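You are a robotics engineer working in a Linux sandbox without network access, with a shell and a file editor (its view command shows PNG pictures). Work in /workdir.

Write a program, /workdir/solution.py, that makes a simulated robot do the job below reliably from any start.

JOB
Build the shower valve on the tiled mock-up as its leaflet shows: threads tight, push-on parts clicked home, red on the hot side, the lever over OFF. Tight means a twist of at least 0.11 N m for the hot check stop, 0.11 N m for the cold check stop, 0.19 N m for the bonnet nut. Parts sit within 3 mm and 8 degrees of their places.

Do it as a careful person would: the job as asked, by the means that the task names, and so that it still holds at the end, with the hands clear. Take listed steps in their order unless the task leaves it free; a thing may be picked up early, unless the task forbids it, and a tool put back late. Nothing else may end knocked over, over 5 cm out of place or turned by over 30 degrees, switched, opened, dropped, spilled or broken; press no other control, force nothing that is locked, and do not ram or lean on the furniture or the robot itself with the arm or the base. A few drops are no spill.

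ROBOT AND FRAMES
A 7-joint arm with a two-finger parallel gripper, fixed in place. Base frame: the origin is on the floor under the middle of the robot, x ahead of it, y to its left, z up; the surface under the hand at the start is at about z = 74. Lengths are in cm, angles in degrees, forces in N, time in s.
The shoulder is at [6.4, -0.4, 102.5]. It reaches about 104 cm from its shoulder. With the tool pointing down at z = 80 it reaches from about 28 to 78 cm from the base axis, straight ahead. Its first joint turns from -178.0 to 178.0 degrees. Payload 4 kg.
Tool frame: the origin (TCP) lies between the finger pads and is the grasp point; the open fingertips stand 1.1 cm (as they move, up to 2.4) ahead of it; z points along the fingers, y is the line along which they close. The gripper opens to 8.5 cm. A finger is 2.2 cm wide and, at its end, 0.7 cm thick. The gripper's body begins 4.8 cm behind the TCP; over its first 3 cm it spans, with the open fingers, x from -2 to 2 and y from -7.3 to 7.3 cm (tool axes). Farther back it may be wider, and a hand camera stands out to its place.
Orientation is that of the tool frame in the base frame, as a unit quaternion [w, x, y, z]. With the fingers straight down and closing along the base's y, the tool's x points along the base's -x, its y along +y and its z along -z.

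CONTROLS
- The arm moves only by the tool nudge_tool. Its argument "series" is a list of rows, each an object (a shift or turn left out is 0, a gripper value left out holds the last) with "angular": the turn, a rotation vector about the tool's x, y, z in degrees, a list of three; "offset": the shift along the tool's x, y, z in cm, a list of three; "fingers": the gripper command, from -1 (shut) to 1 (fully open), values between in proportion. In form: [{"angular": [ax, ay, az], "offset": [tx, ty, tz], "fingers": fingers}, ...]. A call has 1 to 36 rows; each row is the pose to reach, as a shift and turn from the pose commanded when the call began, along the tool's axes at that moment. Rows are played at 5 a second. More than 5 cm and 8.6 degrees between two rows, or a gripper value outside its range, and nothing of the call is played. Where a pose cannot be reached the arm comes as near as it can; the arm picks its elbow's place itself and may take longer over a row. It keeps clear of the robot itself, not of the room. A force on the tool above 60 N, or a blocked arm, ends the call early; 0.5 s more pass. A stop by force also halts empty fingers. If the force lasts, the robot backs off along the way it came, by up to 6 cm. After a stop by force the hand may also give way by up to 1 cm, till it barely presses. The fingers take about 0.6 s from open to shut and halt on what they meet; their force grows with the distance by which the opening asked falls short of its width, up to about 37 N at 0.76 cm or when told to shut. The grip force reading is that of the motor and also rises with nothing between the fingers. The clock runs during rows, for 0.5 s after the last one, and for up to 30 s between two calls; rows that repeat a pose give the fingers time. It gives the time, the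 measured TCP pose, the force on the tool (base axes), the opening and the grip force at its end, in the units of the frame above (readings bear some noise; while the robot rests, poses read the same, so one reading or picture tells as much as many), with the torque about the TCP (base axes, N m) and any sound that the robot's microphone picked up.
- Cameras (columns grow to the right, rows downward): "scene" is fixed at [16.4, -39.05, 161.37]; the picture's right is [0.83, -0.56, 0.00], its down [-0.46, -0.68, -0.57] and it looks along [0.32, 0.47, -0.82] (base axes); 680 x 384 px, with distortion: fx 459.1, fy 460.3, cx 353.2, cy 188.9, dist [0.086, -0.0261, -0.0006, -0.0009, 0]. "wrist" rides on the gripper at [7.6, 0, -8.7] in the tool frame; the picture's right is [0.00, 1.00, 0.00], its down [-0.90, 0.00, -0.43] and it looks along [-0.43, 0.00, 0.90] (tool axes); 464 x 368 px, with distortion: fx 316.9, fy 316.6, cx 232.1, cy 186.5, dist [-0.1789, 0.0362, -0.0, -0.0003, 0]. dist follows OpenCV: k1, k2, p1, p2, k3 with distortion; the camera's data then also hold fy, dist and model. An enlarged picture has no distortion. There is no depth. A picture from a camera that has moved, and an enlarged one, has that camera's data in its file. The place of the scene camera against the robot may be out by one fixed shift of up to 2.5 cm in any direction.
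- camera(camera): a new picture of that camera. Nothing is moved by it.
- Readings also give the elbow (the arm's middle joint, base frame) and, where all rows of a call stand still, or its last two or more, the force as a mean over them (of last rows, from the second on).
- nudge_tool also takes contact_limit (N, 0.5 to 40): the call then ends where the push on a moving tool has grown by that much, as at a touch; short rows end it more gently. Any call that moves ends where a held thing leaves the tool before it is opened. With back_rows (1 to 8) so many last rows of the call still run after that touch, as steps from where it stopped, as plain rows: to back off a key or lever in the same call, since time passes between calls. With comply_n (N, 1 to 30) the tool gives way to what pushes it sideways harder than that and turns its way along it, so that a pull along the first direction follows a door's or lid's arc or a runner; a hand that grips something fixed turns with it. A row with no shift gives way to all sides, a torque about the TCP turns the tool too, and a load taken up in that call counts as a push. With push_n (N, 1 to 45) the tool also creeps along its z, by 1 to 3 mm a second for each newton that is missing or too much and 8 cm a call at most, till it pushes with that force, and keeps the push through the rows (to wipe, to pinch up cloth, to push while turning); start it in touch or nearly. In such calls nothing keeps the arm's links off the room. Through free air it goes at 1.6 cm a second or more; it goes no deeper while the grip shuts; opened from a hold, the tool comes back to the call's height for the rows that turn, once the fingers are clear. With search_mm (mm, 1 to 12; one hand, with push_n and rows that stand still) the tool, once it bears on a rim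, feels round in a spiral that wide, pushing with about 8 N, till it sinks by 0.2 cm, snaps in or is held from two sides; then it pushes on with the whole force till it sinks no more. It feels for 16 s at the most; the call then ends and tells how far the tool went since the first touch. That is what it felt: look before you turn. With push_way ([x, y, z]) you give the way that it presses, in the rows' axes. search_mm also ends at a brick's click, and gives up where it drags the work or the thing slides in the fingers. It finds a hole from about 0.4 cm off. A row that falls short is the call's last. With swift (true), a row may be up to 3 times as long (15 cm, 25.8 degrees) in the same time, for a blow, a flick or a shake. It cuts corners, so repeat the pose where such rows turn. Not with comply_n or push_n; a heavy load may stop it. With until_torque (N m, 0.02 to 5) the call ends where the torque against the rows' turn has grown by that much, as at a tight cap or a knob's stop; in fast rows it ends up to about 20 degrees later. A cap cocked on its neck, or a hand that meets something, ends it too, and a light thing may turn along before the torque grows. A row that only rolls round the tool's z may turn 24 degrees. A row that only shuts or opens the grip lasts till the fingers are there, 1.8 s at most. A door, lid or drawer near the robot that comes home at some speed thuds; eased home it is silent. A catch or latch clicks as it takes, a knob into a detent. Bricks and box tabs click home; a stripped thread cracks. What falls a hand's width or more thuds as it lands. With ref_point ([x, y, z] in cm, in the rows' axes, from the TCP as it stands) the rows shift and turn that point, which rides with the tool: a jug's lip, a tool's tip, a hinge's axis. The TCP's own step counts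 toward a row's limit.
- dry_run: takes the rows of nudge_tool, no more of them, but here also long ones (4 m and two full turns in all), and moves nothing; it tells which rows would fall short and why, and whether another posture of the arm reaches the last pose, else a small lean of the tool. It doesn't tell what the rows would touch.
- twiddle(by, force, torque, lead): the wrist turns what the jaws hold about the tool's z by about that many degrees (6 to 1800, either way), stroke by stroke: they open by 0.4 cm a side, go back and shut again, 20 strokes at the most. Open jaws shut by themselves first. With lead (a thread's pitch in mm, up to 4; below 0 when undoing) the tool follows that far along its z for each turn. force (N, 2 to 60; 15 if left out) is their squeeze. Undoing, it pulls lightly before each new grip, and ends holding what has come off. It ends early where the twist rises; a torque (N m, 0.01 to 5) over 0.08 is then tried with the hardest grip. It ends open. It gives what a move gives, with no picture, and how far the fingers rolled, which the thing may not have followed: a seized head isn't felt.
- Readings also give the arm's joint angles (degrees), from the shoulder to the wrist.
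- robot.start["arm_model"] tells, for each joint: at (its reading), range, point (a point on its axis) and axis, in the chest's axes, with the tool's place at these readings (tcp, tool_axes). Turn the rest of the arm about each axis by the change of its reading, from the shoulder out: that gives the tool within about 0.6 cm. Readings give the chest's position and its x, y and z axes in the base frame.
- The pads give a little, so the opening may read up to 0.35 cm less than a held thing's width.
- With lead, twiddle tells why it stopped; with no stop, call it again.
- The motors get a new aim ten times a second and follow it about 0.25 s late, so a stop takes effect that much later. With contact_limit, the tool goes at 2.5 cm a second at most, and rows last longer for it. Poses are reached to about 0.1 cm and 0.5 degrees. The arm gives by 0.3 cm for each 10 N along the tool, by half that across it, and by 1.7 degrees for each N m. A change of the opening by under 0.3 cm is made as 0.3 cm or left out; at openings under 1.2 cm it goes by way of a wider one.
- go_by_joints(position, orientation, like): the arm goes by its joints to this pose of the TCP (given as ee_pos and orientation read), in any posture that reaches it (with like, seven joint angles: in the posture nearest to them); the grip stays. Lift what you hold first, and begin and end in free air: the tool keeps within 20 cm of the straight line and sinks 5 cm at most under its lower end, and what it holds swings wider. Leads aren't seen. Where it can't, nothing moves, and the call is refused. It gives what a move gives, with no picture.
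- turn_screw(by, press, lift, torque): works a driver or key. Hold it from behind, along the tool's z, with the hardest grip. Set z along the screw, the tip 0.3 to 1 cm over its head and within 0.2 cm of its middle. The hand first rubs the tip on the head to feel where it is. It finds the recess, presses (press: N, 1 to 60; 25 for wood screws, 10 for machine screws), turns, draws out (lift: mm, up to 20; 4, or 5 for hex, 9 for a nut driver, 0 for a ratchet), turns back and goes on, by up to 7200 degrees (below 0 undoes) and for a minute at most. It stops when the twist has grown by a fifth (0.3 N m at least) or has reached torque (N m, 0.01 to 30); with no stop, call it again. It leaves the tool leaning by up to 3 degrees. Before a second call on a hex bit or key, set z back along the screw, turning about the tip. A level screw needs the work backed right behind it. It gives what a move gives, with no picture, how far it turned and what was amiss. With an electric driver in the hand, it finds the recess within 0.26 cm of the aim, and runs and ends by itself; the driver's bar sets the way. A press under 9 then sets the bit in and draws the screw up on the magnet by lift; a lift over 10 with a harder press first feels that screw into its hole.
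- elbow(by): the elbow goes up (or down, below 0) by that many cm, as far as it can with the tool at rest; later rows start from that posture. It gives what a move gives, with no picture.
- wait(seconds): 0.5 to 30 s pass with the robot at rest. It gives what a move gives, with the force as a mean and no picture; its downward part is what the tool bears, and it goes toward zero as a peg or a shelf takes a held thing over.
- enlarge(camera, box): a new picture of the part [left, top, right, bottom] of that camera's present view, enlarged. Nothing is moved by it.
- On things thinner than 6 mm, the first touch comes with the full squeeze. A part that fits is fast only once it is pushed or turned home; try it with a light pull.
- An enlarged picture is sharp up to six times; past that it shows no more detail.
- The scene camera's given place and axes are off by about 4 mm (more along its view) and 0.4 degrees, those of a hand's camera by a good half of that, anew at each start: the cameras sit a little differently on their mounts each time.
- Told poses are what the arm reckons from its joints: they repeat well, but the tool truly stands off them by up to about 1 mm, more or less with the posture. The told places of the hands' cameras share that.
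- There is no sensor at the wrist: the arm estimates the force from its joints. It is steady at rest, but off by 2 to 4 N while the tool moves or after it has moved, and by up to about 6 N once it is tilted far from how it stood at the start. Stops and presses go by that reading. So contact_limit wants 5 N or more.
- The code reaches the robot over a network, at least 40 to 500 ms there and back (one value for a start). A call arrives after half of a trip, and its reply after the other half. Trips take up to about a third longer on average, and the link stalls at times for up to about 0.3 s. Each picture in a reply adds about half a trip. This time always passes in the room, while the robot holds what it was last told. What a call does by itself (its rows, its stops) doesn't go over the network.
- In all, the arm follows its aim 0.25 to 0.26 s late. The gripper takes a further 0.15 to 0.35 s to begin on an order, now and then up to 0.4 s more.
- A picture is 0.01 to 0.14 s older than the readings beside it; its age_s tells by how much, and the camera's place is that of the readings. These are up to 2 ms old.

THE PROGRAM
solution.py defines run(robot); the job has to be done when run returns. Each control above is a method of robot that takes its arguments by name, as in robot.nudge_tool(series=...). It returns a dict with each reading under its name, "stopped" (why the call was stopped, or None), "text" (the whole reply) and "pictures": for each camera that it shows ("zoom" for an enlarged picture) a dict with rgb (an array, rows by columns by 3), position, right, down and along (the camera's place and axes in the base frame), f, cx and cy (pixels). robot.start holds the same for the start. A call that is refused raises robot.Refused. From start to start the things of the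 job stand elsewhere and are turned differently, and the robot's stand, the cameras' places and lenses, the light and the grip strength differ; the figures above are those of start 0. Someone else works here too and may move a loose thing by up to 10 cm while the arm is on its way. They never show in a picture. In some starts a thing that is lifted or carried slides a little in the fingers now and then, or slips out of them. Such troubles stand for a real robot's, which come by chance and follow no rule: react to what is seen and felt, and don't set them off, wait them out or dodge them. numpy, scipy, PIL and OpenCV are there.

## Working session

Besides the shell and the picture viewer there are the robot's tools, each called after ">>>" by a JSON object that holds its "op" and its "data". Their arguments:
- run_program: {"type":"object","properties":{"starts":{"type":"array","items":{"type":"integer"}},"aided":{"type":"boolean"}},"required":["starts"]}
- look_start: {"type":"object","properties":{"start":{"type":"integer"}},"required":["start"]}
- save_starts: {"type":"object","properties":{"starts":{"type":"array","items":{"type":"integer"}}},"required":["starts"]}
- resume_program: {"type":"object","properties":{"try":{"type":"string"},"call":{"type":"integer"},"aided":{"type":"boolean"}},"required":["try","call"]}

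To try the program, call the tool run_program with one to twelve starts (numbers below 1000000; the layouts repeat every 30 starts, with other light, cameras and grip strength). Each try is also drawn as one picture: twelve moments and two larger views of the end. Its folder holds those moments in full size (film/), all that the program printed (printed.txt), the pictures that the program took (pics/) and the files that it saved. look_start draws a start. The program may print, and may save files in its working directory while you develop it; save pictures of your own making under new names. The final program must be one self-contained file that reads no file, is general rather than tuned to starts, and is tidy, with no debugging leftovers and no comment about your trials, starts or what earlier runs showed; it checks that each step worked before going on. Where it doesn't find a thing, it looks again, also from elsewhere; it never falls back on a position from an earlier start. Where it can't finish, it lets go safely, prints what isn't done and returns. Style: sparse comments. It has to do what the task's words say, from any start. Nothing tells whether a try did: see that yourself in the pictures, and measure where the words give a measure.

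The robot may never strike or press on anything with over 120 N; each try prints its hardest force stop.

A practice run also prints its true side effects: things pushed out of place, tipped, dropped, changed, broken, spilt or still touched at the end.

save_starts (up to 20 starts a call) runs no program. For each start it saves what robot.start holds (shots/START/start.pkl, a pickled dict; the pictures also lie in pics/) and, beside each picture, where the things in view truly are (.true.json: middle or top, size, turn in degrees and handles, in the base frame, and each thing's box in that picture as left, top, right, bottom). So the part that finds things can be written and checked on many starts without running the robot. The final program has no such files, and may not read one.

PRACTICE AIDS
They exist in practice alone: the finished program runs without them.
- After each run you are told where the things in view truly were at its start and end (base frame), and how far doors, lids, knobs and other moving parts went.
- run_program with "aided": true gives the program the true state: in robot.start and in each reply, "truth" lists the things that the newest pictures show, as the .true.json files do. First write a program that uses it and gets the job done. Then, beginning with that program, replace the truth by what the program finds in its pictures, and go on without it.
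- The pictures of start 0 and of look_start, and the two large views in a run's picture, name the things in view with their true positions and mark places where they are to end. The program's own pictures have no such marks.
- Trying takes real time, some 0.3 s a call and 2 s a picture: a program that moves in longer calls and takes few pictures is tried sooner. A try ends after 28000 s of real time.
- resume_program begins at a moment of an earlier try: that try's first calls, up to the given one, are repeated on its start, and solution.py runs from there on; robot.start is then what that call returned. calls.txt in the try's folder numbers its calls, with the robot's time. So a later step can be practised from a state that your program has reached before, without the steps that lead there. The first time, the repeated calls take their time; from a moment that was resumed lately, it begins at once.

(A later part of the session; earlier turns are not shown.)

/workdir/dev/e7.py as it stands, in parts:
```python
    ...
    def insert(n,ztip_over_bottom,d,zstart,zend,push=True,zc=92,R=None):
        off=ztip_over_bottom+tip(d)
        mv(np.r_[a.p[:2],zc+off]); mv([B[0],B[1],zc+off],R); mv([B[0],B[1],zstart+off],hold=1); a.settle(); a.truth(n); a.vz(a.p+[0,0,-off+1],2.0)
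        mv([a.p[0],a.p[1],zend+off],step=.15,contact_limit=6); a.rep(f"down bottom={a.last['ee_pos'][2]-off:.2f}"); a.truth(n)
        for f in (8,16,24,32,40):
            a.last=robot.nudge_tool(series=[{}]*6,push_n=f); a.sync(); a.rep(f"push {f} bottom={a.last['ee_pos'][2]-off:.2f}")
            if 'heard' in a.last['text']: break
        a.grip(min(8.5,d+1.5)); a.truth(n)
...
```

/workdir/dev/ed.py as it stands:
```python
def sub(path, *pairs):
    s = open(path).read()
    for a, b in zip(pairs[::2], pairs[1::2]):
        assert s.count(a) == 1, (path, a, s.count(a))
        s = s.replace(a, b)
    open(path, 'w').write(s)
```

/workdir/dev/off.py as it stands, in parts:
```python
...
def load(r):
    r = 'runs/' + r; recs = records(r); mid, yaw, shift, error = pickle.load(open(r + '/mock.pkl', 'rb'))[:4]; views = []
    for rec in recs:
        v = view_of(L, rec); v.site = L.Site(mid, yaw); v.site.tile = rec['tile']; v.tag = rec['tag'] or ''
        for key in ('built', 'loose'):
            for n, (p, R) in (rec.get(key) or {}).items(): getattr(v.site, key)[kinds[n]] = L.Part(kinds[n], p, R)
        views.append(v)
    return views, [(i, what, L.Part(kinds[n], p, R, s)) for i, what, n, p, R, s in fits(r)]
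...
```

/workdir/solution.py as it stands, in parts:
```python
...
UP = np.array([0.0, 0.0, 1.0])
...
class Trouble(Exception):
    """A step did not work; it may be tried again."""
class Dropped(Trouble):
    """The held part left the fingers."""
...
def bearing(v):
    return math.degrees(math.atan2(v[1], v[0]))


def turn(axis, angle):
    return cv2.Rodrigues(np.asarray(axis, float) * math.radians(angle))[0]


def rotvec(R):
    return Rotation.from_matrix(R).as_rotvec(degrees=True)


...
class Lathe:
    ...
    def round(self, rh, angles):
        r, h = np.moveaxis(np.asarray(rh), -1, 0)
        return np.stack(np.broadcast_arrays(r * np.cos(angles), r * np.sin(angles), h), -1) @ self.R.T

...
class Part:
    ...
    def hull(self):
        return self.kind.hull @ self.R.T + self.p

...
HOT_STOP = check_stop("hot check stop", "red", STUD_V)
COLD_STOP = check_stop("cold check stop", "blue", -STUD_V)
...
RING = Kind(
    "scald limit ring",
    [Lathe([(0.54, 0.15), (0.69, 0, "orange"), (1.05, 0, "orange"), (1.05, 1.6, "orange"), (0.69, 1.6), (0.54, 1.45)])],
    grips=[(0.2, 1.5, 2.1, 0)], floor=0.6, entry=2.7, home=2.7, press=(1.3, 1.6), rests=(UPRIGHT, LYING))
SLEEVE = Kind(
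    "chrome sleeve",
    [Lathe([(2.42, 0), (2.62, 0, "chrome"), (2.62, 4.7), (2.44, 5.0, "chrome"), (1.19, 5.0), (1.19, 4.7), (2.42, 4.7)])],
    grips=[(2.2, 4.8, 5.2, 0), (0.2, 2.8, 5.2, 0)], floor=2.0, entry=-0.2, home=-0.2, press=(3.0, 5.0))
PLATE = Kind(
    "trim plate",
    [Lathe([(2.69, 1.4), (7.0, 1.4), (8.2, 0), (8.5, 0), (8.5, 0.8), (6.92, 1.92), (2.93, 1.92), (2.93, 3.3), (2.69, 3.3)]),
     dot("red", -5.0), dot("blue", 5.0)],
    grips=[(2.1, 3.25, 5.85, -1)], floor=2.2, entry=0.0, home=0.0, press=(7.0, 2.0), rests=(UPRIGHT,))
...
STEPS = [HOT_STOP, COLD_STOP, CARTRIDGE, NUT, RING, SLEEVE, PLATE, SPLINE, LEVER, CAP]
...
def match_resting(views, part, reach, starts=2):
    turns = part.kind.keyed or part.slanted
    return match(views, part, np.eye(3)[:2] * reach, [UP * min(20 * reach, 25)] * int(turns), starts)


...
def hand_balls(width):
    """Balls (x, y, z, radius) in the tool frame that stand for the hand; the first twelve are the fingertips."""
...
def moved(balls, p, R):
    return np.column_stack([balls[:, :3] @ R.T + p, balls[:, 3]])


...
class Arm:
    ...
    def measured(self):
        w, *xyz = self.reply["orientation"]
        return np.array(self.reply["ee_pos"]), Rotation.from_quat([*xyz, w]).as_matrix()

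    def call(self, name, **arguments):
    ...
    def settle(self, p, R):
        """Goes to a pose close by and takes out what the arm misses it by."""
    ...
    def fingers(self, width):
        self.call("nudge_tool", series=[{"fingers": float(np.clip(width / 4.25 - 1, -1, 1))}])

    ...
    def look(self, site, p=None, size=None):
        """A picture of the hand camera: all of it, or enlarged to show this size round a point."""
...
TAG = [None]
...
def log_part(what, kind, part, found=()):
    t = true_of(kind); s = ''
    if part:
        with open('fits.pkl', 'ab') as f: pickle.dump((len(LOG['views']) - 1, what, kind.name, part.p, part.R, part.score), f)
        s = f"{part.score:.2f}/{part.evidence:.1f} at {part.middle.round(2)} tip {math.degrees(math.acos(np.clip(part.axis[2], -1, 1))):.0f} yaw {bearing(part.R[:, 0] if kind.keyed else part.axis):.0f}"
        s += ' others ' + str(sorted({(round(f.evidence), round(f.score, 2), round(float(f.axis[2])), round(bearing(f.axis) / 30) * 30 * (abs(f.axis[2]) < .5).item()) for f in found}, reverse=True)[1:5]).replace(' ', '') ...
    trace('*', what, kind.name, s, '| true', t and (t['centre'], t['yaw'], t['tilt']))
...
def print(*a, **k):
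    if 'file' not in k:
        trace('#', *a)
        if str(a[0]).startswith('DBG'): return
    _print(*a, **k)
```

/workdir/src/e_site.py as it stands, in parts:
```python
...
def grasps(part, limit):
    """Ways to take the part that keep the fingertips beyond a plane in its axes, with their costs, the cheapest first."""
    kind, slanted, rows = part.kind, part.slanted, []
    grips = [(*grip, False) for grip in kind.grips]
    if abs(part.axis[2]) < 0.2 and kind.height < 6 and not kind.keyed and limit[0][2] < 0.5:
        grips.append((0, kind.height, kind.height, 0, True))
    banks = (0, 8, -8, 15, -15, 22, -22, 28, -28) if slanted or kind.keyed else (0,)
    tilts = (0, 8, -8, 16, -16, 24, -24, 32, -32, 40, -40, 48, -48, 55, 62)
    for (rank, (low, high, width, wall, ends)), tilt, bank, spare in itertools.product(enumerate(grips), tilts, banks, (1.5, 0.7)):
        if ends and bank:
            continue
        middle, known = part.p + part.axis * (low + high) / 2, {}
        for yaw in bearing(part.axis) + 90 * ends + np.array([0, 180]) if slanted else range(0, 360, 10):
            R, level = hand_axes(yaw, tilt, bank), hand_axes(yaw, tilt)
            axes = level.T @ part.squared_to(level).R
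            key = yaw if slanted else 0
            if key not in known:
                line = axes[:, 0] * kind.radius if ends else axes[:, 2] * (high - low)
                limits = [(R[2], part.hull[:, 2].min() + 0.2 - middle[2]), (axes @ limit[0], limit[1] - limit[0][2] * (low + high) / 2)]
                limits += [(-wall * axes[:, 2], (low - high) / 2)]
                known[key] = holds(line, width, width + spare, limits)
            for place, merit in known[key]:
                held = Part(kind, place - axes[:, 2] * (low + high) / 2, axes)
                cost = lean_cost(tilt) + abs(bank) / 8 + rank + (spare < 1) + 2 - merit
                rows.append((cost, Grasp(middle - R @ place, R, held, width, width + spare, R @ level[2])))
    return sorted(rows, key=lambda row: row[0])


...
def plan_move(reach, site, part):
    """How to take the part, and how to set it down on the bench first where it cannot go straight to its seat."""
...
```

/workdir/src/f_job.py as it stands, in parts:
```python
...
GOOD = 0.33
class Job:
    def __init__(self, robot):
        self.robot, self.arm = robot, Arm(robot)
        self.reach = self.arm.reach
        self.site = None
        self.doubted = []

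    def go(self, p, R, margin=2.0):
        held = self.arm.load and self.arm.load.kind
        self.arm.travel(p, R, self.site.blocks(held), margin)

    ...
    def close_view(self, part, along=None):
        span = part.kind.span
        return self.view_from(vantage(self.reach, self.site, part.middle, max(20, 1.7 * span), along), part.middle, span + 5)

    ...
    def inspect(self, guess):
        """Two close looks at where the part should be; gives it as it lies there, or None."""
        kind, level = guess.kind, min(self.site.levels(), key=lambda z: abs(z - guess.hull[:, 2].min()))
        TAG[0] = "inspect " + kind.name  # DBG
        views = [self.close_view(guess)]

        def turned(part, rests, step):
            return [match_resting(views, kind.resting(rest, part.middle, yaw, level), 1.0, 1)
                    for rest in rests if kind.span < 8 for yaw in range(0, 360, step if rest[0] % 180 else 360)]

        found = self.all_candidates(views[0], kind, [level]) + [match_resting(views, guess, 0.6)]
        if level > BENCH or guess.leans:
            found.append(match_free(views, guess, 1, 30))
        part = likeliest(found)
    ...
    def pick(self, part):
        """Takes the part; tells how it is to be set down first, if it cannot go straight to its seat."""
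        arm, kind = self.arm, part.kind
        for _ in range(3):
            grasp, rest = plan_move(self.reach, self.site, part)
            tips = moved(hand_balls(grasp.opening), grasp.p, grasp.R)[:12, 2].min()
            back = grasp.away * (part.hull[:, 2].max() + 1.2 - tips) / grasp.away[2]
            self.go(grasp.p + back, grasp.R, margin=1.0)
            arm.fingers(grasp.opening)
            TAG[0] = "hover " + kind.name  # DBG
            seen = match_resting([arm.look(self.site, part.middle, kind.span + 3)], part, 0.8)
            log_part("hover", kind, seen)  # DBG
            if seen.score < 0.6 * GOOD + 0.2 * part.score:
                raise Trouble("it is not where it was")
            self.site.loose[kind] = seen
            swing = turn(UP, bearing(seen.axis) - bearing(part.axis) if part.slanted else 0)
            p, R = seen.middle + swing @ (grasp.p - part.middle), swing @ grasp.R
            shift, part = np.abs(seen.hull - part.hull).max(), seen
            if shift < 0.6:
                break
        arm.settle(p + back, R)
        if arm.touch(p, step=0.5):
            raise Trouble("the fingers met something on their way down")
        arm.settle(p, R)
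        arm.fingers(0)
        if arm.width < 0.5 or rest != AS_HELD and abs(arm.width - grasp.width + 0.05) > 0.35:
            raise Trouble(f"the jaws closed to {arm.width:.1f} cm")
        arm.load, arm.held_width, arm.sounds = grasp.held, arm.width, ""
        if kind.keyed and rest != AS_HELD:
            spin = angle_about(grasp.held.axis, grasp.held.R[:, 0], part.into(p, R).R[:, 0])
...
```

```bash
cd /workdir && for s in 2 3 4 5 6 9; do grep -B3 "slipped" runs/021_start$s/trace.txt | cut -c1-210 | sed "s/^/$s /"; grep -A40 "slipped" runs/021_start$s/trace.txt | grep "^\* inspect" | head -3 | cut -c1-200; done; grep "^[#*]" runs/021_start2/trace.txt | grep -B4 -A6 "not where" | cut -c1-200
```

```text
4   734.1 nudge 1  [51.55, -29.94, 78.08] [-29.8, 0.0, -0.1] F [1.2, -0.7, -0.1] w 5.2 j [-30, 48, 7, 85, -7, 47, 9] 
4   735.8 nudge 4 {'contact_limit': 30} [51.55, -29.95, 80.61] [-29.8, 0.0, -0.1] F [1.4, -0.3, -1.4] w 5.2 j [-29, 46, 7, 84, -6, 50, 8] 
4   737.7 nudge 26  [55.42, -23.67, 81.41] [-16.1, 0.3, -0.8] F [1.8, 0.8, 0.8] w 0.0 j [-23, 45, 4, 83, -3, 51, 12] ['stopped in row 5: the held thing left the tool; the commanded pose is now the measured one']
4 # chrome sleeve: the part slipped out of the fingers
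4 --
4   1026.0 nudge 1  [79.75, 23.23, 77.88] [-69.9, -0.0, 15.3] F [-3.3, -2.3, 8.0] w 4.08 j [13, 70, -16, 38, 17, 57, -93] 
4   1027.8 nudge 4 {'contact_limit': 30} [79.62, 23.29, 79.48] [-69.9, 0.0, 15.0] F [-0.2, 0.3, -1.6] w 4.0 j [13, 69, -16, 38, 16, 60, -93] 
4   1030.3 nudge 19  [73.91, 17.77, 84.28] [-56.1, 0.0, 10.4] F [0.6, -1.1, 0.9] w 0.0 j [5, 59, -22, 52, 18, 62, -78] ['stopped in row 7: the held thing left the tool; the commanded pose is now the measured one'
4 # lever: the part slipped out of the fingers
4 --
4   1328.3 nudge 1  [46.17, -22.82, 77.25] [-29.9, -0.1, -0.5] F [0.0, -0.1, 1.0] w 2.19 j [-38, 43, -14, 102, 16, 37, -15] 
4   1330.1 nudge 4 {'contact_limit': 30} [46.16, -22.8, 79.78] [-29.9, -0.1, -0.5] F [-0.4, -0.7, -0.5] w 2.19 j [-39, 40, -14, 102, 15, 40, -14] 
4   1332.0 nudge 23  [52.25, -15.23, 79.75] [-21.4, 0.1, -0.3] F [1.4, -1.9, 0.8] w 0.0 j [-28, 43, -16, 96, 16, 43, -17] ['stopped in row 6: the held thing left the tool; the commanded pose is now the measured o
4 # index cap: the part slipped out of the fingers
* inspect chrome sleeve 0.64/46.7 at [ 54.73 -25.27  76.5 ] tip 0 yaw 0 others [(15,0.35,-1,0)] | true ([54.7, -25.3, 76.5], -119.0, 0)
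* inspect lever 0.44/18.1 at [77.55 20.86 76.08] tip 90 yaw 178 others [(18,0.44,0,90),(5,0.27,-1,0),(4,0.25,1,0),(0,0.22,0,0)] | true ([74.4, 21.1, 75.5], 175.0, 90)
* inspect index cap 0.37/6.9 at [ 49.46 -19.14  75.34] tip 136 yaw 50 others [(4,0.33,1,0),(2,0.26,-1,0)] | true ([49.7, -18.8, 74.9], 111.0, 51)
5   934.1 nudge 1  [53.01, -33.33, 77.17] [-40.3, -0.0, 0.1] F [0.2, 0.2, -3.1] w 2.17 j [-35, 52, 2, 77, -2, 51, -4] 
5   935.7 nudge 4 {'contact_limit': 30} [53.05, -33.38, 79.71] [-40.3, -0.0, 0.1] F [-0.7, -0.8, -0.9] w 2.17 j [-35, 50, 2, 76, -2, 54, -4] 
5   939.9 nudge 26  [64.2, -8.72, 88.4] [-12.2, 0.3, -0.2] F [-1.6, 1.5, -4.8] w 0.0 j [-10, 46, -4, 68, 3, 66, -6] ['stopped in row 18: the held thing left the tool; the commanded pose is now the measured one']
5 # index cap: the part slipped out of the fingers
* inspect index cap 0.20/-0.2 at [60.97 -3.23 80.1 ] tip 34 yaw -67 others [(-3,0.07,1,0)] | true ([60.3, -11.5, 75.1], -34.0, 90)
* inspect index cap 0.30/1.3 at [57.42  2.25 80.9 ] tip 90 yaw -95 others [(1,0.3,0,-90),(0,0.24,1,0),(0,0.23,0,-60),(-1,0.12,0,90)] | true ([60.3, -11.5, 75.1], -34.0, 90)
# DBG == cold check stop 229.3
* first cold check stop 0.82/13.0 at [ 68.26 -11.16  75.  ] tip 0 yaw 0 others [(-1,0.16,0,0)] | true ([68.3, -11.1, 75.0], 155.0, 0)
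* inspect cold check stop 0.80/24.5 at [ 68.26 -11.14  75.  ] tip 0 yaw 0 others [] | true ([68.3, -11.1, 75.0], 155.0, 0)
* hover cold check stop 0.01/-4.3 at [ 67.6  -10.56  75.  ] tip 0 yaw 0 | true ([60.4, -13.0, 75.0], 161.0, 0)
# cold check stop: it is not where it was
* first cold check stop 0.01/-4.5 at [ 68.81 -10.61  75.  ] tip 0 yaw 0 others [] | true ([60.4, -13.0, 75.0], 161.0, 0)
* sight cold check stop 0.83/13.6 at [ 60.33 -13.02  75.  ] tip 0 yaw 0 | true ([60.4, -13.0, 75.0], 161.0, 0)
* first cold check stop 0.82/13.1 at [ 60.35 -13.01  75.  ] tip 0 yaw 0 others [(0,0.21,0,-120)] | true ([60.4, -13.0, 75.0], 161.0, 0)
* inspect cold check stop 0.78/23.4 at [ 60.34 -12.99  75.  ] tip 0 yaw 0 others [] | true ([60.4, -13.0, 75.0], 161.0, 0)
* hover cold check stop 0.81/12.5 at [ 60.36 -13.01  75.  ] tip 0 yaw 0 | true ([60.4, -13.0, 75.0], 161.0, 0)
* held cold check stop 0.72/9.5 d [ 0.03 -0.01  0.03] w [0.  0.1 0. ] 0.77/10.3 d [-0.04 -0.01  0.14] w [0.  0.1 0. ] at [65.04 -2.55 83.  ] | true ([65.0, -2.5, 82.9], 42.0, 1)
```

```bash
cd /workdir && for s in 2 3 4 5 6 7 8 9; do echo "== $s $(grep 'DBG ==' runs/021_start$s/trace.txt | awk '{printf "%d ", $NF}')"; grep "^#" runs/021_start$s/trace.txt | grep "short\|searched\|touch\|foot\|twiddle\|==" | sed 's/# DBG //; s/== \(.*\) [0-9.]*$/|/; s/twiddle \([-0-9.]*\) \(.\{12\}\).*/tw \1 \2/; s/heard: //g; s/short/s/; s/touch/t/; s/foot/f/' | tr '\n' ' ' | cut -c1-900; echo; grep "^\* inspect" runs/021_start$s/trace.txt | sed 's/\* inspect \(.*\) \([0-9.]*\)\/.*/\2/' | tr '\n' ' '; echo;  grep "^\* held" runs/021_start$s/trace.txt | sed 's/\* held [a-z ]* \([0-9.]*\)\/.*/\1/' | tr '\n' ' '; echo; done
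```

```text
== 2 94 229 400 467 620 682 739 808 873 1020 
| s -0.04  tw 0.24 None strokes tw 0.25 the twist at t -0.56 | s 0.05  tw 0.42 None strokes tw 0.42 the twist at t -0.57 | s 0.08  t 0.14 f -1.76 | s 0.01  tw 0.37 None strokes tw 0.47 the twist at t 0.4 | s 3.94  searched 0.06  t 2.75 f 2.73 | s -0.0  t -0.16 f -0.19 | s 0.0  t -0.04 f -0.01 | s 0.05  t 5.27 f 5.09 | s 2.78  searched 1.52  s 0.08  t 5.16 f 4.97 | s 0.11  t 8.16 f 7.98 

0.77 0.82 0.80 0.78 0.83 0.87 0.86 0.74 0.65 0.76 0.63 0.55 0.75 
0.75 0.72 0.79 0.77 0.78 0.81 0.68 0.74 0.26 0.32 0.37 0.38 0.44 0.58 0.65 
== 3 84 225 379 461 621 674 731 796 881 952 
| s 0.0  tw 0.29 None strokes tw 0.32 the twist at t -0.56 | s -0.01  tw 0.35 None strokes tw 0.45 the twist at t -0.53 | s 0.1  t 0.15 f -1.75 | s 0.02  tw 0.17 None strokes tw 0.23 the twist at t 0.43 | s 0.02  t 2.72 f 2.7 | s 0.02  t -0.15 f -0.18 | s 0.02  t -0.03 f -0.02 | s 0.02  t 5.27 f 5.14 | s 0.02  t 5.19 f 5.05 | s 0.16  t 8.2 f 8.04 

0.69 0.67 0.68 0.78 0.82 0.85 0.67 0.49 0.37 0.74 0.41 0.84 
0.54 0.60 0.78 0.76 0.74 0.73 0.59 0.59 0.80 0.59 0.58 0.32 
== 4 76 248 389 473 638 699 812 912 986 1302 
| s -0.03  tw 0.53 None strokes tw 0.57 the twist at t -0.55 | s 0.15  tw 0.42 None strokes tw 0.46 the twist at t -0.53 | s -0.1  t -0.61 f -1.76 | s 0.01  tw 0.32 None strokes tw 0.33 the twist at t 0.42 | s 0.03  t 2.73 f 2.72 | s 0.05  t -0.14 f -0.21 | s 4.98  searched 0.37  s -0.04  t -0.02 f -0.0 | s 0.14  t 5.27 f 5.12 | s 0.12  t 5.2 f 5.05 | s 0.18  t 8.18 f 8.03 

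0.76 0.78 0.62 0.75 0.80 0.67 0.64 0.47 0.65 0.57 0.44 0.51 0.45 0.41 0.76 0.37 0.37 0.35 0.37 0.37 0.34 0.74 
0.53 0.67 0.68 0.70 0.73 0.67 0.02 0.15 0.53 0.47 0.64 0.11 0.21 0.40 0.50 0.32 
== 5 59 217 368 437 582 633 685 753 851 914 
| s -0.03  tw 0.34 None strokes tw 0.27 the twist at t -0.61 | s 0.12  tw 0.23 None strokes tw 0.26 the twist at t -0.61 | s -0.01  t -0.59 f -1.8 | s 0.0  tw 0.14 None strokes tw 0.14 the twist at t 0.36 | s 0.01  t 2.66 f 2.64 | s -0.04  t -0.22 f -0.22 | s -0.04  t -0.1 f -0.03 | s -0.0  t 5.21 f 5.06 | s 0.02  t 5.13 f 4.98 | s 0.07  t 8.15 f 7.98 

0.77 0.77 0.78 0.83 0.87 0.77 0.58 0.81 0.75 0.63 0.72 0.20 0.30 0.19 0.55 
0.70 0.48 0.81 0.80 0.78 0.82 0.68 0.68 0.82 0.58 0.32 
== 6 58 243 394 462 617 676 740 810 876 945 
| s -0.06  tw 0.31 None strokes tw 0.37 the twist at t -0.56 | s -0.03  tw 0.11 None strokes tw 0.14 the twist at t -0.56 | s 0.06  t 0.07 f -1.77 | s 0.04  tw 0.39 None strokes tw 0.42 the twist at t 0.42 | s -0.01  t 2.74 f 2.71 | s 0.02  t -0.16 f -0.18 | s -0.01  t -0.02 f 0.01 | s 0.1  t 5.25 f 5.12 | s 0.07  t 5.2 f 5.05 | s 0.14  t 8.17 f 8.03 

0.70 0.73 0.74 0.75 0.82 0.70 0.56 0.73 0.55 0.71 
0.65 0.63 0.71 0.70 0.77 0.76 0.64 0.77 0.55 0.38 
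== 7 85 234 380 443 605 663 713 
| s 0.03  tw 0.41 None strokes tw 0.4 the twist at t -0.52 | s -0.01  tw 0.38 None strokes tw 0.45 the twist at t -0.52 | s 0.09  t 0.03 f -1.71 | s 0.03  tw 0.39 None strokes tw 0.47 the twist at t 0.43 | s 0.02  t 2.78 f 2.76 | s 0.03  t -0.13 f -0.17 | 

0.66 0.77 0.74 0.78 0.81 0.87 0.80 0.61 
0.70 0.61 0.75 0.76 0.73 0.75 
== 8 59 251 398 474 638 702 765 
| s 0.03  tw 0.29 None strokes tw 0.4 the twist at t -0.62 | s -0.06  tw 0.44 None strokes tw 0.5 the twist at t -0.6 | s 0.07  t -0.06 f -1.81 | s -0.0  tw 0.49 None strokes tw 0.54 the twist at t 0.37 | s -0.07  t 2.69 f 2.66 | s -0.04  t -0.18 f -0.18 | 

0.80 0.84 0.80 0.91 0.82 0.80 0.69 0.20 
0.78 0.79 0.80 0.83 0.89 0.85 
== 9 60 218 387 468 630 686 741 810 882 955 
| s 0.01  tw 0.3 None strokes tw 0.26 the twist at t -0.59 | s 0.0  tw 0.27 None strokes tw 0.3 the twist at t -0.58 | s 0.06  t 0.08 f -1.8 | s 0.06  tw 0.35 None strokes tw 0.37 the twist at t 0.38 | s -0.03  t 2.7 f 2.68 | s 0.02  t -0.2 f -0.2 | s -0.02  t -0.05 f -0.0 | s -0.09  t 5.23 f 5.09 | s 0.01  t 5.15 f 5.04 | s 0.19  t 8.16 f 8.0 

0.84 0.85 0.75 0.92 0.89 0.78 0.73 0.85 0.68 0.80 
0.72 0.72 0.81 0.85 0.79 0.87 0.67 0.74 0.91 0.63 0.64 
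```

```bash
cd /workdir && echo "--2 ring"; grep "^[#*]" runs/021_start2/trace.txt | awk '/DBG == scald/{f=1} /DBG == chrome/{f=0} f' | grep -v "first\|push" | cut -c1-220; echo "--2 lever"; grep "^[#*]" runs/021_start2/trace.txt | awk '/DBG == lever/{f=1} /DBG == index/{f=0} f' | grep -v "first\|push" | cut -c1-220; echo "--4"; grep "^[#*]" runs/021_start4/trace.txt | awk '/DBG == chrome/{f=1} /DBG == index/{f=0} f' | grep -v "first\|push" | cut -c1-220; grep "view.*held" runs/021_start2/trace.txt | tr '\n' ' '; grep "view.*held" runs/021_start4/trace.txt | tr '\n' ' '
```

```text
--2 ring
# DBG == scald limit ring 620.8
* inspect scald limit ring 0.86/26.6 at [ 73.85 -13.95  74.8 ] tip 0 yaw 0 others [(3,0.31,0,120),(-1,0.19,0,60),(-1,0.19,0,-120)] | true ([73.9, -13.9, 74.8], -155.0, 0)
* hover scald limit ring 0.87/13.9 at [ 73.88 -13.93  74.8 ] tip 0 yaw 0 | true ([73.9, -13.9, 74.8], -155.0, 0)
* held scald limit ring 0.78/11.3 d [-0.01 -0.01  0.01] w [-0.   0.1  0. ] 0.78/11.6 d [-0.08 -0.01  0.11] w [-0.   0.1  0. ] at [65.14  3.   88.29] | true ([65.1, 3.0, 88.3], -145.0, 0)
# DBG short 3.94 
# DBG searched 0.06 
# DBG touch 2.75
# DBG foot 2.73
--2 lever
# DBG == lever 873.1
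* inspect lever 0.63/47.2 at [84.16 29.84 75.8 ] tip 0 yaw 114 others [(23,0.45,-1,0),(14,0.35,0,0),(6,0.27,0,-180)] | true ([82.8, 32.8, 75.8], -155.0, 0)
* hover lever 0.62/22.7 at [84.13 29.84 75.8 ] tip 0 yaw 113 | true ([82.8, 32.8, 75.8], -155.0, 0)
* held lever 0.26/2.3 d [0.15 0.02 0.21] w [-0.  -0.8 -7.6] 0.46/12.0 d [ 1.56 -0.1  -0.63] w [ 0.1 13.  -5.7] at [65.09  2.95 89.75] | true ([61.9, 2.4, 89.2], -82.0, 10)
* held lever 0.32/5.0 d [-0.06  0.03  0.04] w [-0.4  3.  -1.4] 0.39/8.3 d [-0.73 -0.01  0.82] w [-0.7 -0.4 -2.6] at [64.86  2.94 90.15] | true ([60.2, 2.9, 89.3], -87.0, 8)
* held lever 0.37/7.6 d [ 0.   -0.02  0.01] w [-0.1  0.9 -0.4] 0.38/7.7 d [-0.2  -0.03  0.21] w [-0.2 -0.8 -0.8] at [64.97  2.96 89.89] | true ([61.1, 2.9, 89.6], -90.0, 8)
# DBG short 2.78 
# DBG searched 1.52 
* held lever 0.38/7.7 d [0.02 0.05 0.11] w [-0.3  7.2 -0.6] 0.49/13.3 d [-0.47  0.06  0.78] w [-0.3  7.7 -0.6] at [64.98  2.91 89.79] | true ([61.3, 2.9, 89.0], -90.0, 10)
* held lever 0.44/10.8 d [ 0.02  0.03 -0.05] w [0.  0.3 0.1] 0.45/11.1 d [ 0.11  0.03 -0.14] w [0.  0.7 0.1] at [ 54.07 -26.13  77.9 ] | true ([51.1, -25.4, 78.0], -105.0, 4)
* inspect lever 0.55/39.0 at [ 54.21 -26.25  75.8 ] tip 0 yaw 165 others [(17,0.39,-1,0),(9,0.32,0,-120),(4,0.26,0,90)] | true ([51.1, -25.4, 75.8], -105.0, 0)
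* hover lever 0.65/24.1 at [ 54.19 -26.27  75.8 ] tip 0 yaw 165 | true ([51.1, -25.4, 75.8], -105.0, 0)
* held lever 0.58/18.7 d [-0.01 -0.   -0.09] w [ 0.  -1.3  0.1] 0.59/18.7 d [-0.   -0.   -0.09] w [-0.  -1.1  0.1] at [65.24  2.84 89.94] | true ([62.0, 2.9, 89.9], -90.0, 0)
# DBG short 0.08 
* twist lever 0.70/29.8 at [65.06  2.94 86.75] tip 0 yaw -180 | true ([61.8, 3.0, 86.7], -90.0, 0)
# DBG touch 5.16
# DBG foot 4.97
--4
# DBG == chrome sleeve 699.5
* sight chrome sleeve 0.61/23.4 at [ 51.62 -30.01  76.5 ] tip 0 yaw 0 | true ([51.6, -30.0, 76.5], -129.0, 0)
* inspect chrome sleeve 0.67/51.0 at [ 51.6  -29.99  76.5 ] tip 0 yaw 0 others [(24,0.42,-1,0)] | true ([51.6, -30.0, 76.5], -129.0, 0)
* hover chrome sleeve 0.66/24.7 at [ 51.61 -29.99  76.5 ] tip 0 yaw 0 | true ([51.6, -30.0, 76.5], -129.0, 0)
# chrome sleeve: the part slipped out of the fingers
* sight chrome sleeve 0.67/19.0 at [ 54.73 -25.31  76.5 ] tip 0 yaw 0 | true ([54.7, -25.3, 76.5], -119.0, 0)
* inspect chrome sleeve 0.64/46.7 at [ 54.73 -25.27  76.5 ] tip 0 yaw 0 others [(15,0.35,-1,0)] | true ([54.7, -25.3, 76.5], -119.0, 0)
* hover chrome sleeve 0.69/26.5 at [ 54.72 -25.29  76.5 ] tip 0 yaw 0 | true ([54.7, -25.3, 76.5], -119.0, 0)
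* held chrome sleeve 0.67/23.3 d [-0.05  0.03  0.02] w [-0.   0.1  0. ] 0.68/23.5 d [-0.1   0.02  0.07] w [ 0. -0. -0.] at [60.19  7.91 89.87] | true ([60.1, 7.9, 89.8], -44.0, 1)
# DBG short 0.05 
# DBG touch -0.14
# DBG foot -0.21
# DBG == trim plate 812.1
* inspect trim plate 0.47/75.9 at [57.02 27.47 75.65] tip 0 yaw -47 others [(75,0.47,1,0)] | true ([57.0, 27.5, 75.6], 43.0, 0)
* hover trim plate 0.55/48.3 at [57.02 27.47 75.65] tip 0 yaw -46 | true ([57.0, 27.5, 75.6], 43.0, 0)
* held trim plate 0.02/-27.4 d [0.17 0.06 0.18] w [ 0.  -1.1 10.4] 0.22/-0.1 d [0.75 0.02 0.27] w [ 0.5 35.6  1.6] at [60.2   7.9  88.96] | true ([60.5, 7.4, 88.9], -114.0, 35)
# DBG short 4.98 
# DBG searched 0.37 
* held trim plate 0.15/-9.9 d [0.13 0.05 0.24] w [-0.1 -2.5 10.6] 0.30/11.3 d [0.08 0.   0.77] w [-0.2  1.6  9.6] at [60.04  7.88 88.89] | true ([60.1, 7.9, 88.4], -109.0, 1)
* held trim plate 0.53/43.1 d [-0.01 -0.01  0.01] w [0.1 0.2 8.9] 0.53/42.8 d [ 0.    0.01 -0.  ] w [ 0.3 -0.4  9.1] at [60.04  8.02 89.09] | true ([60.0, 8.0, 89.1], -99.0, 1)
* held trim plate 0.47/34.2 d [ 0. -0. -0.] w [ 0.  -0.5  0.2] 0.47/34.5 d [ 0.  0. -0.] w [ 0.  -0.7  0.3] at [60.03  8.   89.08] | true ([60.0, 8.0, 89.1], -90.0, 1)
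# DBG short -0.04 
* twist trim plate 0.53/44.2 at [60.07  7.95 81.45] tip 0 yaw -180 | true ([60.1, 7.9, 81.4], -90.0, 0)
# DBG touch -0.02
# DBG foot -0.0
# DBG == handle spline 912.7
* inspect handle spline 0.65/11.4 at [46.61 -3.42 74.9 ] tip 90 yaw -6 others [(6,0.42,0,180)] | true ([46.6, -3.4, 74.9], 174.0, 90)
* hover handle spline 0.58/5.5 at [46.64 -3.44 74.9 ] tip 90 yaw -6 | true ([46.6, -3.4, 74.9], 174.0, 90)
* held handle spline 0.64/4.5 d [-0.01  0.   -0.04] w [-0.   1.1  0. ] 0.64/4.5 d [-0.09  0.    0.06] w [-0.   0.5  0. ] at [60.03  8.06 88.59] | true ([60.0, 8.0, 88.5], -106.0, 0)
# DBG short 0.14 
# DBG touch 5.27
# DBG foot 5.12
# DBG == lever 986.6
* inspect lever 0.57/41.2 at [79.89 23.38 75.8 ] tip 0 yaw 136 others [(20,0.42,-1,0),(6,0.29,0,60),(1,0.23,0,-120)] | true ([77.5, 25.6, 75.8], -134.0, 0)
* hover lever 0.54/18.8 at [79.92 23.38 75.8 ] tip 0 yaw 137 | true ([77.5, 25.6, 75.8], -134.0, 0)
# lever: the part slipped out of the fingers
* sight lever 0.49/12.7 at [77.66 20.87 76.08] tip 90 yaw 178 | true ([74.4, 21.1, 75.5], 175.0, 90)
* inspect lever 0.44/18.1 at [77.55 20.86 76.08] tip 90 yaw 178 others [(18,0.44,0,90),(5,0.27,-1,0),(4,0.25,1,0),(0,0.22,0,0)] | true ([74.4, 21.1, 75.5], 175.0, 90)
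* hover lever 0.52/11.9 at [77.64 20.62 76.08] tip 90 yaw 176 | true ([74.4, 21.1, 75.5], 175.0, 90)
* inspect lever 0.51/25.9 at [49.1  36.03 76.05] tip 90 yaw -142 others [(20,0.44,0,120),(9,0.32,0,-60),(8,0.3,-1,0),(5,0.26,1,0)] | true ([46.6, 34.0, 75.5], -142.0, 90)
* hover lever 0.36/4.4 at [49.5  36.24 76.05] tip 90 yaw -137 | true ([46.6, 34.0, 75.5], -142.0, 90)
* hover lever 0.34/3.7 at [49.47 36.23 76.05] tip 90 yaw -136 | true ([46.6, 34.0, 75.5], -142.0, 90)
* held lever 0.11/-3.1 d [-0.12 -0.02 -0.06] w [5.9 2.7 5. ] 0.29/2.5 d [-0.97 -0.06  0.56] w [ 2.9 10.6  3.2] at [45.8  36.22 77.66] | true ([43.2, 34.2, 78.3], -53.0, 0)
* held lever 0.21/-0.3 d [-0.07 -0.11  0.03] w [ 4.5 -1.1  2.6] 0.22/-0.1 d [-0.86  0.06  0.95] w [ 2.5 -7.7  1.6] at [47.79 35.22 79.39] | true ([49.8, 32.5, 79.8], 16.0, 50)
* inspect lever 0.45/24.5 at [48.61 35.26 76.08] tip 90 yaw -57 others [(24,0.45,0,-150),(3,0.24,1,0),(2,0.23,-1,0),(-6,0.16,0,120)] | true ([50.2, 32.4, 75.5], -60.0, 90)
* hover lever 0.47/13.6 at [48.53 35.23 76.08] tip 90 yaw -58 | true ([50.2, 32.4, 75.5], -60.0, 90)
* held lever 0.40/10.2 d [0.04 0.02 0.04] w [ 0.5  0.7 -0.2] 0.41/10.4 d [-0.    0.02  0.12] w [ 0.6  1.1 -0.3] at [43.06 35.93 77.85] | true ([46.3, 36.8, 77.9], 106.0, 2)
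* inspect lever 0.41/22.0 at [43.1  36.   75.92] tip 1 yaw 16 others [(11,0.33,-1,0),(1,0.23,0,-60),(-5,0.17,0,90)] | true ([46.2, 36.9, 75.8], 107.0, 0)
* hover lever 0.51/16.6 at [43.03 35.99 75.92] tip 1 yaw 17 | true ([46.2, 36.9, 75.8], 107.0, 0)
* held lever 0.50/14.5 d [-0.06  0.01 -0.02] w [-0.  -0.6 -0.1] 0.51/15.5 d [-0.16  0.01  0.09] w [-0.  -0.7  0. ] at [59.95  8.03 89.92] | true ([56.6, 8.0, 89.8], -90.0, 1)
# DBG short 0.12 
* twist lever 0.57/21.6 at [60.01  7.97 86.75] tip 0 yaw -180 | true ([56.7, 8.0, 86.7], -90.0, 0)
# DBG touch 5.2
# DBG foot 5.05
  view 20 held hot check stop   view 33 held cold check stop   view 37 held mixer cartridge   view 41 held bonnet nut   view 45 held scald limit ring   view 49 held chrome sleeve   view 53 held trim plate   view 58 held handle spline   view 62 held lever   view 63 held lever   view 64 held lever   view 65 held lever   view 66 held lever   view 70 held lever   view 75 held index cap   view 18 held hot check stop   view 22 held cold check stop   view 26 held mixer cartridge   view 30 held bonnet nut   view 34 held scald limit ring   view 52 held chrome sleeve   view 56 held trim plate   view 57 held trim plate   view 58 held trim plate   view 59 held trim plate   view 64 held handle spline   view 80 held lever   view 81 held lever   view 85 held lever   view 89 held lever   view 120 held index cap 
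```

```bash
cd /workdir && python3 dev/sv.py 4 0.9 021_start2:62+,63+,64+,65+,70+ 021_start4:75+,76+,77+,78+,79+,80+,81+ >/dev/null; awk '/view 61 /{f=1} /view 63 /{f=0} f' runs/021_start2/trace.txt | cut -c1-170
```

```text
  view 61 hover lever
* hover lever 0.62/22.7 at [84.13 29.84 75.8 ] tip 0 yaw 113 | true ([82.8, 32.8, 75.8], -155.0, 0)
  909.5 nudge 2  [81.03, 28.76, 82.12] [-70.0, 0.2, 28.1] F [0.8, -3.3, 0.5] w 5.54 j [29, 62, 20, 53, -25, 39, -78] 
  912.5 nudge 11 {'contact_limit': 7} [83.34, 29.51, 77.56] [-70.2, 0.2, 28.1] F [-2.9, -2.8, 0.2] w 5.54 j [28, 70, 20, 45, -25, 40, -80] 
  913.5 nudge 2  [83.34, 29.51, 77.58] [-69.6, 0.2, 28.1] F [-0.4, -2.3, 1.1] w 5.54 j [27, 70, 20, 45, -25, 40, -79] 
  915.2 nudge 1  [83.54, 29.64, 78.4] [-69.7, 0.0, 28.5] F [1.5, -4.3, 5.8] w 4.17 j [27, 69, 20, 44, -25, 41, -79] 
  916.9 nudge 4 {'contact_limit': 30} [83.33, 29.45, 80.18] [-69.6, 0.1, 27.8] F [-0.7, -1.1, -1.3] w 4.06 j [27, 68, 20, 44, -25, 43, -80] 
  922.0 nudge 22  [64.92, 2.99, 92.02] [-3.0, -0.1, -0.0] F [-0.3, -0.5, -2.9] w 4.02 j [5, 44, 5, 64, -4, 72, -3] 
  view 62 held lever
* held lever 0.26/2.3 d [0.15 0.02 0.21] w [-0.  -0.8 -7.6] 0.46/12.0 d [ 1.56 -0.1  -0.63] w [ 0.1 13.  -5.7] at [65.09  2.95 89.75] | true ([61.9, 2.4, 89.2], -82.0, 10
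  925.1 nudge 3  [63.73, 3.09, 91.92] [-8.6, -13.1, -0.5] F [-0.2, -0.6, 2.8] w 3.98 j [4, 53, 6, 47, -6, 93, -8] 
```

View /workdir/pics/m.png

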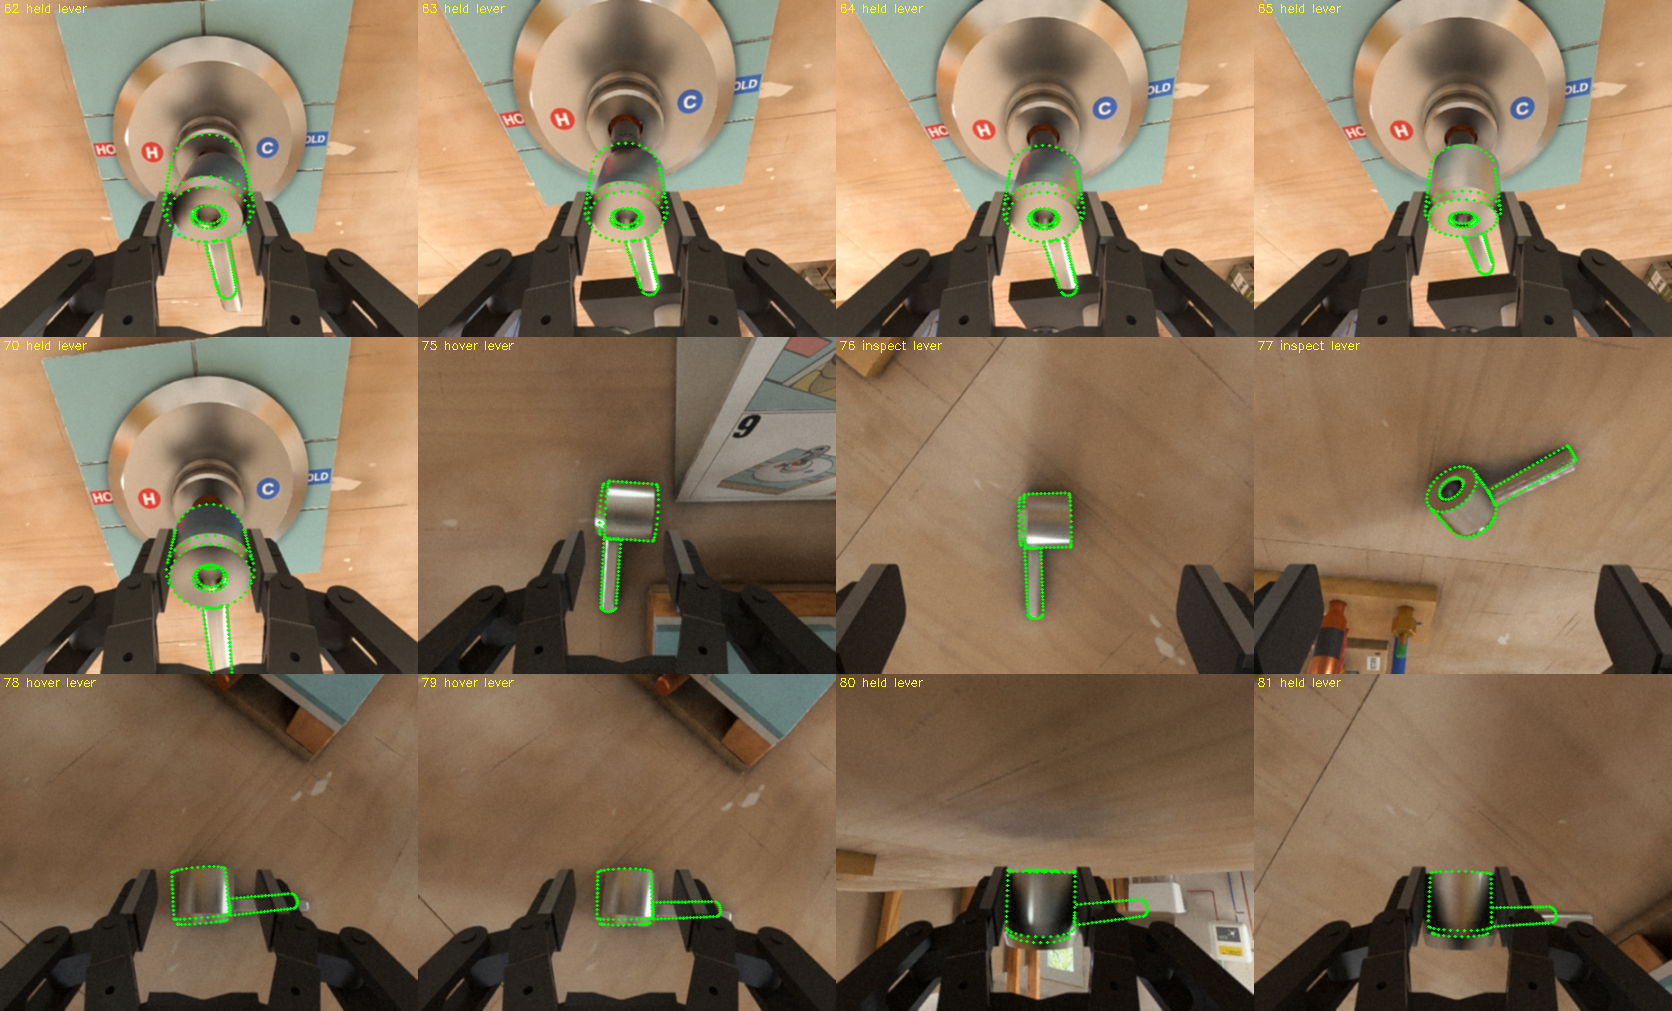

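```bash
cd /workdir && python3 - <<'EOF'
import sys; sys.path.insert(0, 'dev')
from ed import sub
sub('src/e_site.py', "abs(bank) / 8 + rank", "abs(bank) / (8 if slanted else 3) + rank")
sub('src/f_job.py',
"        self.doubted = []\n\n    def go", "        self.doubted, self.views = [], []\n\n    def go",
"        views = [self.close_view(guess)]\n", "        views = self.views = [self.close_view(guess)]\n",
'''        for _ in range(3):
            grasp, rest = plan_move(self.reach, self.site, part)
            tips = moved(hand_balls(grasp.opening), grasp.p, grasp.R)[:12, 2].min()
            back = grasp.away * (part.hull[:, 2].max() + 1.2 - tips) / grasp.away[2]
            self.go(grasp.p + back, grasp.R, margin=1.0)
            arm.fingers(grasp.opening)
            TAG[0] = "hover " + kind.name  # DBG
            seen = match_resting([arm.look(self.site, part.middle, kind.span + 3)], part, 0.8)
            log_part("hover", kind, seen)  # DBG
            if seen.score < 0.6 * GOOD + 0.2 * part.score:
                raise Trouble("it is not where it was")
            self.site.loose[kind] = seen
            swing = turn(UP, bearing(seen.axis) - bearing(part.axis) if part.slanted else 0)
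            p, R = seen.middle + swing @ (grasp.p - part.middle), swing @ grasp.R
            shift, part = np.abs(seen.hull - part.hull).max(), seen
            if shift < 0.6:
                break
        arm.settle(p + back, R)
''', '''        grasp, rest = plan_move(self.reach, self.site, part)
        tips = moved(hand_balls(grasp.opening), grasp.p, grasp.R)[:12, 2].min()
        back = grasp.away * (part.hull[:, 2].max() + 1.2 - tips) / grasp.away[2]
        self.go(grasp.p + back, grasp.R, margin=1.0)
        arm.fingers(grasp.opening)
        TAG[0] = "hover " + kind.name  # DBG
        view = arm.look(self.site, part.middle, kind.span + 3)
        seen = match_resting([view] + self.views, part, 0.3)
        there, nearby = match_resting([view], seen, 0.05, 0), match_resting([view], seen, 1.5)
        log_part("hover", kind, seen, [there, nearby, nearby, replace(nearby, evidence=99)])  # DBG
        moved_on = np.linalg.norm(nearby.middle - seen.middle) > 0.4 and nearby.score > max(there.score + 0.15, GOOD)
        if moved_on or there.score < 0.5 * GOOD + 0.15 * part.score:
            raise Trouble("it is not where it was")
        swing = turn(UP, bearing(seen.axis) - bearing(part.axis) if part.slanted else 0)
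        p, R, part = seen.middle + swing @ (grasp.p - part.middle), swing @ grasp.R, seen
        arm.settle(p + back, R)
''')
EOF
cat > dev/drop.py <<'EOF'

# practice only: opens the fingers once in the first carry of each part
DROP = {"done": set(), "rng": None}
_play = Arm.play
def play(self, poses, **options):
    k = self.load and self.load.kind
    if k and not options and len(poses) > 8 and k not in DROP["done"] and k in DROP_KINDS:
        DROP["done"].add(k)
        rng = DROP["rng"] = DROP["rng"] or np.random.default_rng(int(abs(self.robot.start["ee_pos"][0] * 1000 + self.robot.start["ee_pos"][1] * 7919)) + SEED)
        n = min(len(poses), 36); at = int(rng.integers(3, max(4, n - 2))); f = min((self.held_width + 1.2) / 4.25 - 1, 1)
        rows = [{"offset": (self.R.T @ (p - self.p)).tolist(), "angular": rotvec(self.R.T @ R).tolist(), **({"fingers": f} if i >= at - 2 else {})} for i, (p, R) in enumerate(poses[:min(at + 2, n)])]
        self.load = None
        self.call("nudge_tool", series=rows); self.p, self.R = self.measured()
        print("DBG forced drop", k.name, at, "of", len(poses), self.p.round(1))
        raise Dropped("forced drop")
    return _play(self, poses, **options)
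Arm.play = play
_install = Job.install
def install(self, kind):
    try: _install(self, kind)
    except GiveUp as e:
        print("FAILED", e)
        if kind not in (HOT_STOP, COLD_STOP, RING, SLEEVE, PLATE): raise
Job.install = install
DROP_KINDS, SEED = STEPS, 0
EOF
./build.sh dev/drop.py; python3 -c "import ast;ast.parse(open('solution.py').read())"; python3 dev/p1.py 021_start2 021_start4 021_start9 | grep -v DBG
```

```text
2 cartridge r56 w3.5+1.5 t-16b8>74 c3.5; spline r48 w1.8+1.5 t-8b-0>82 c4.6; lever r83 w4.0+1.5 t32b8>32 c1.6; cap r82 w2.2+1.5 t24b-0>24 c2.4 12
4 cartridge r49 w3.5+1.5 t-16b-8>74 c3.6; spline r40 w1.8+1.5 t-8b8>82 c5.0; lever r77 w4.0+1.5 t-0b15>0 c0.1; cap r46 w2.2+1.5 t0b-0>0 c1.4 12
9 cartridge r30 w3.5+1.5 t-16b-15>74 c3.6; spline r72 w1.8+1.5 t-0b-8>90 c6.2; lever r83 w4.0+1.5 t24b-0>24 c1.6; cap r48 w2.2+1.5 t0b-0>0 c1.3 10
```

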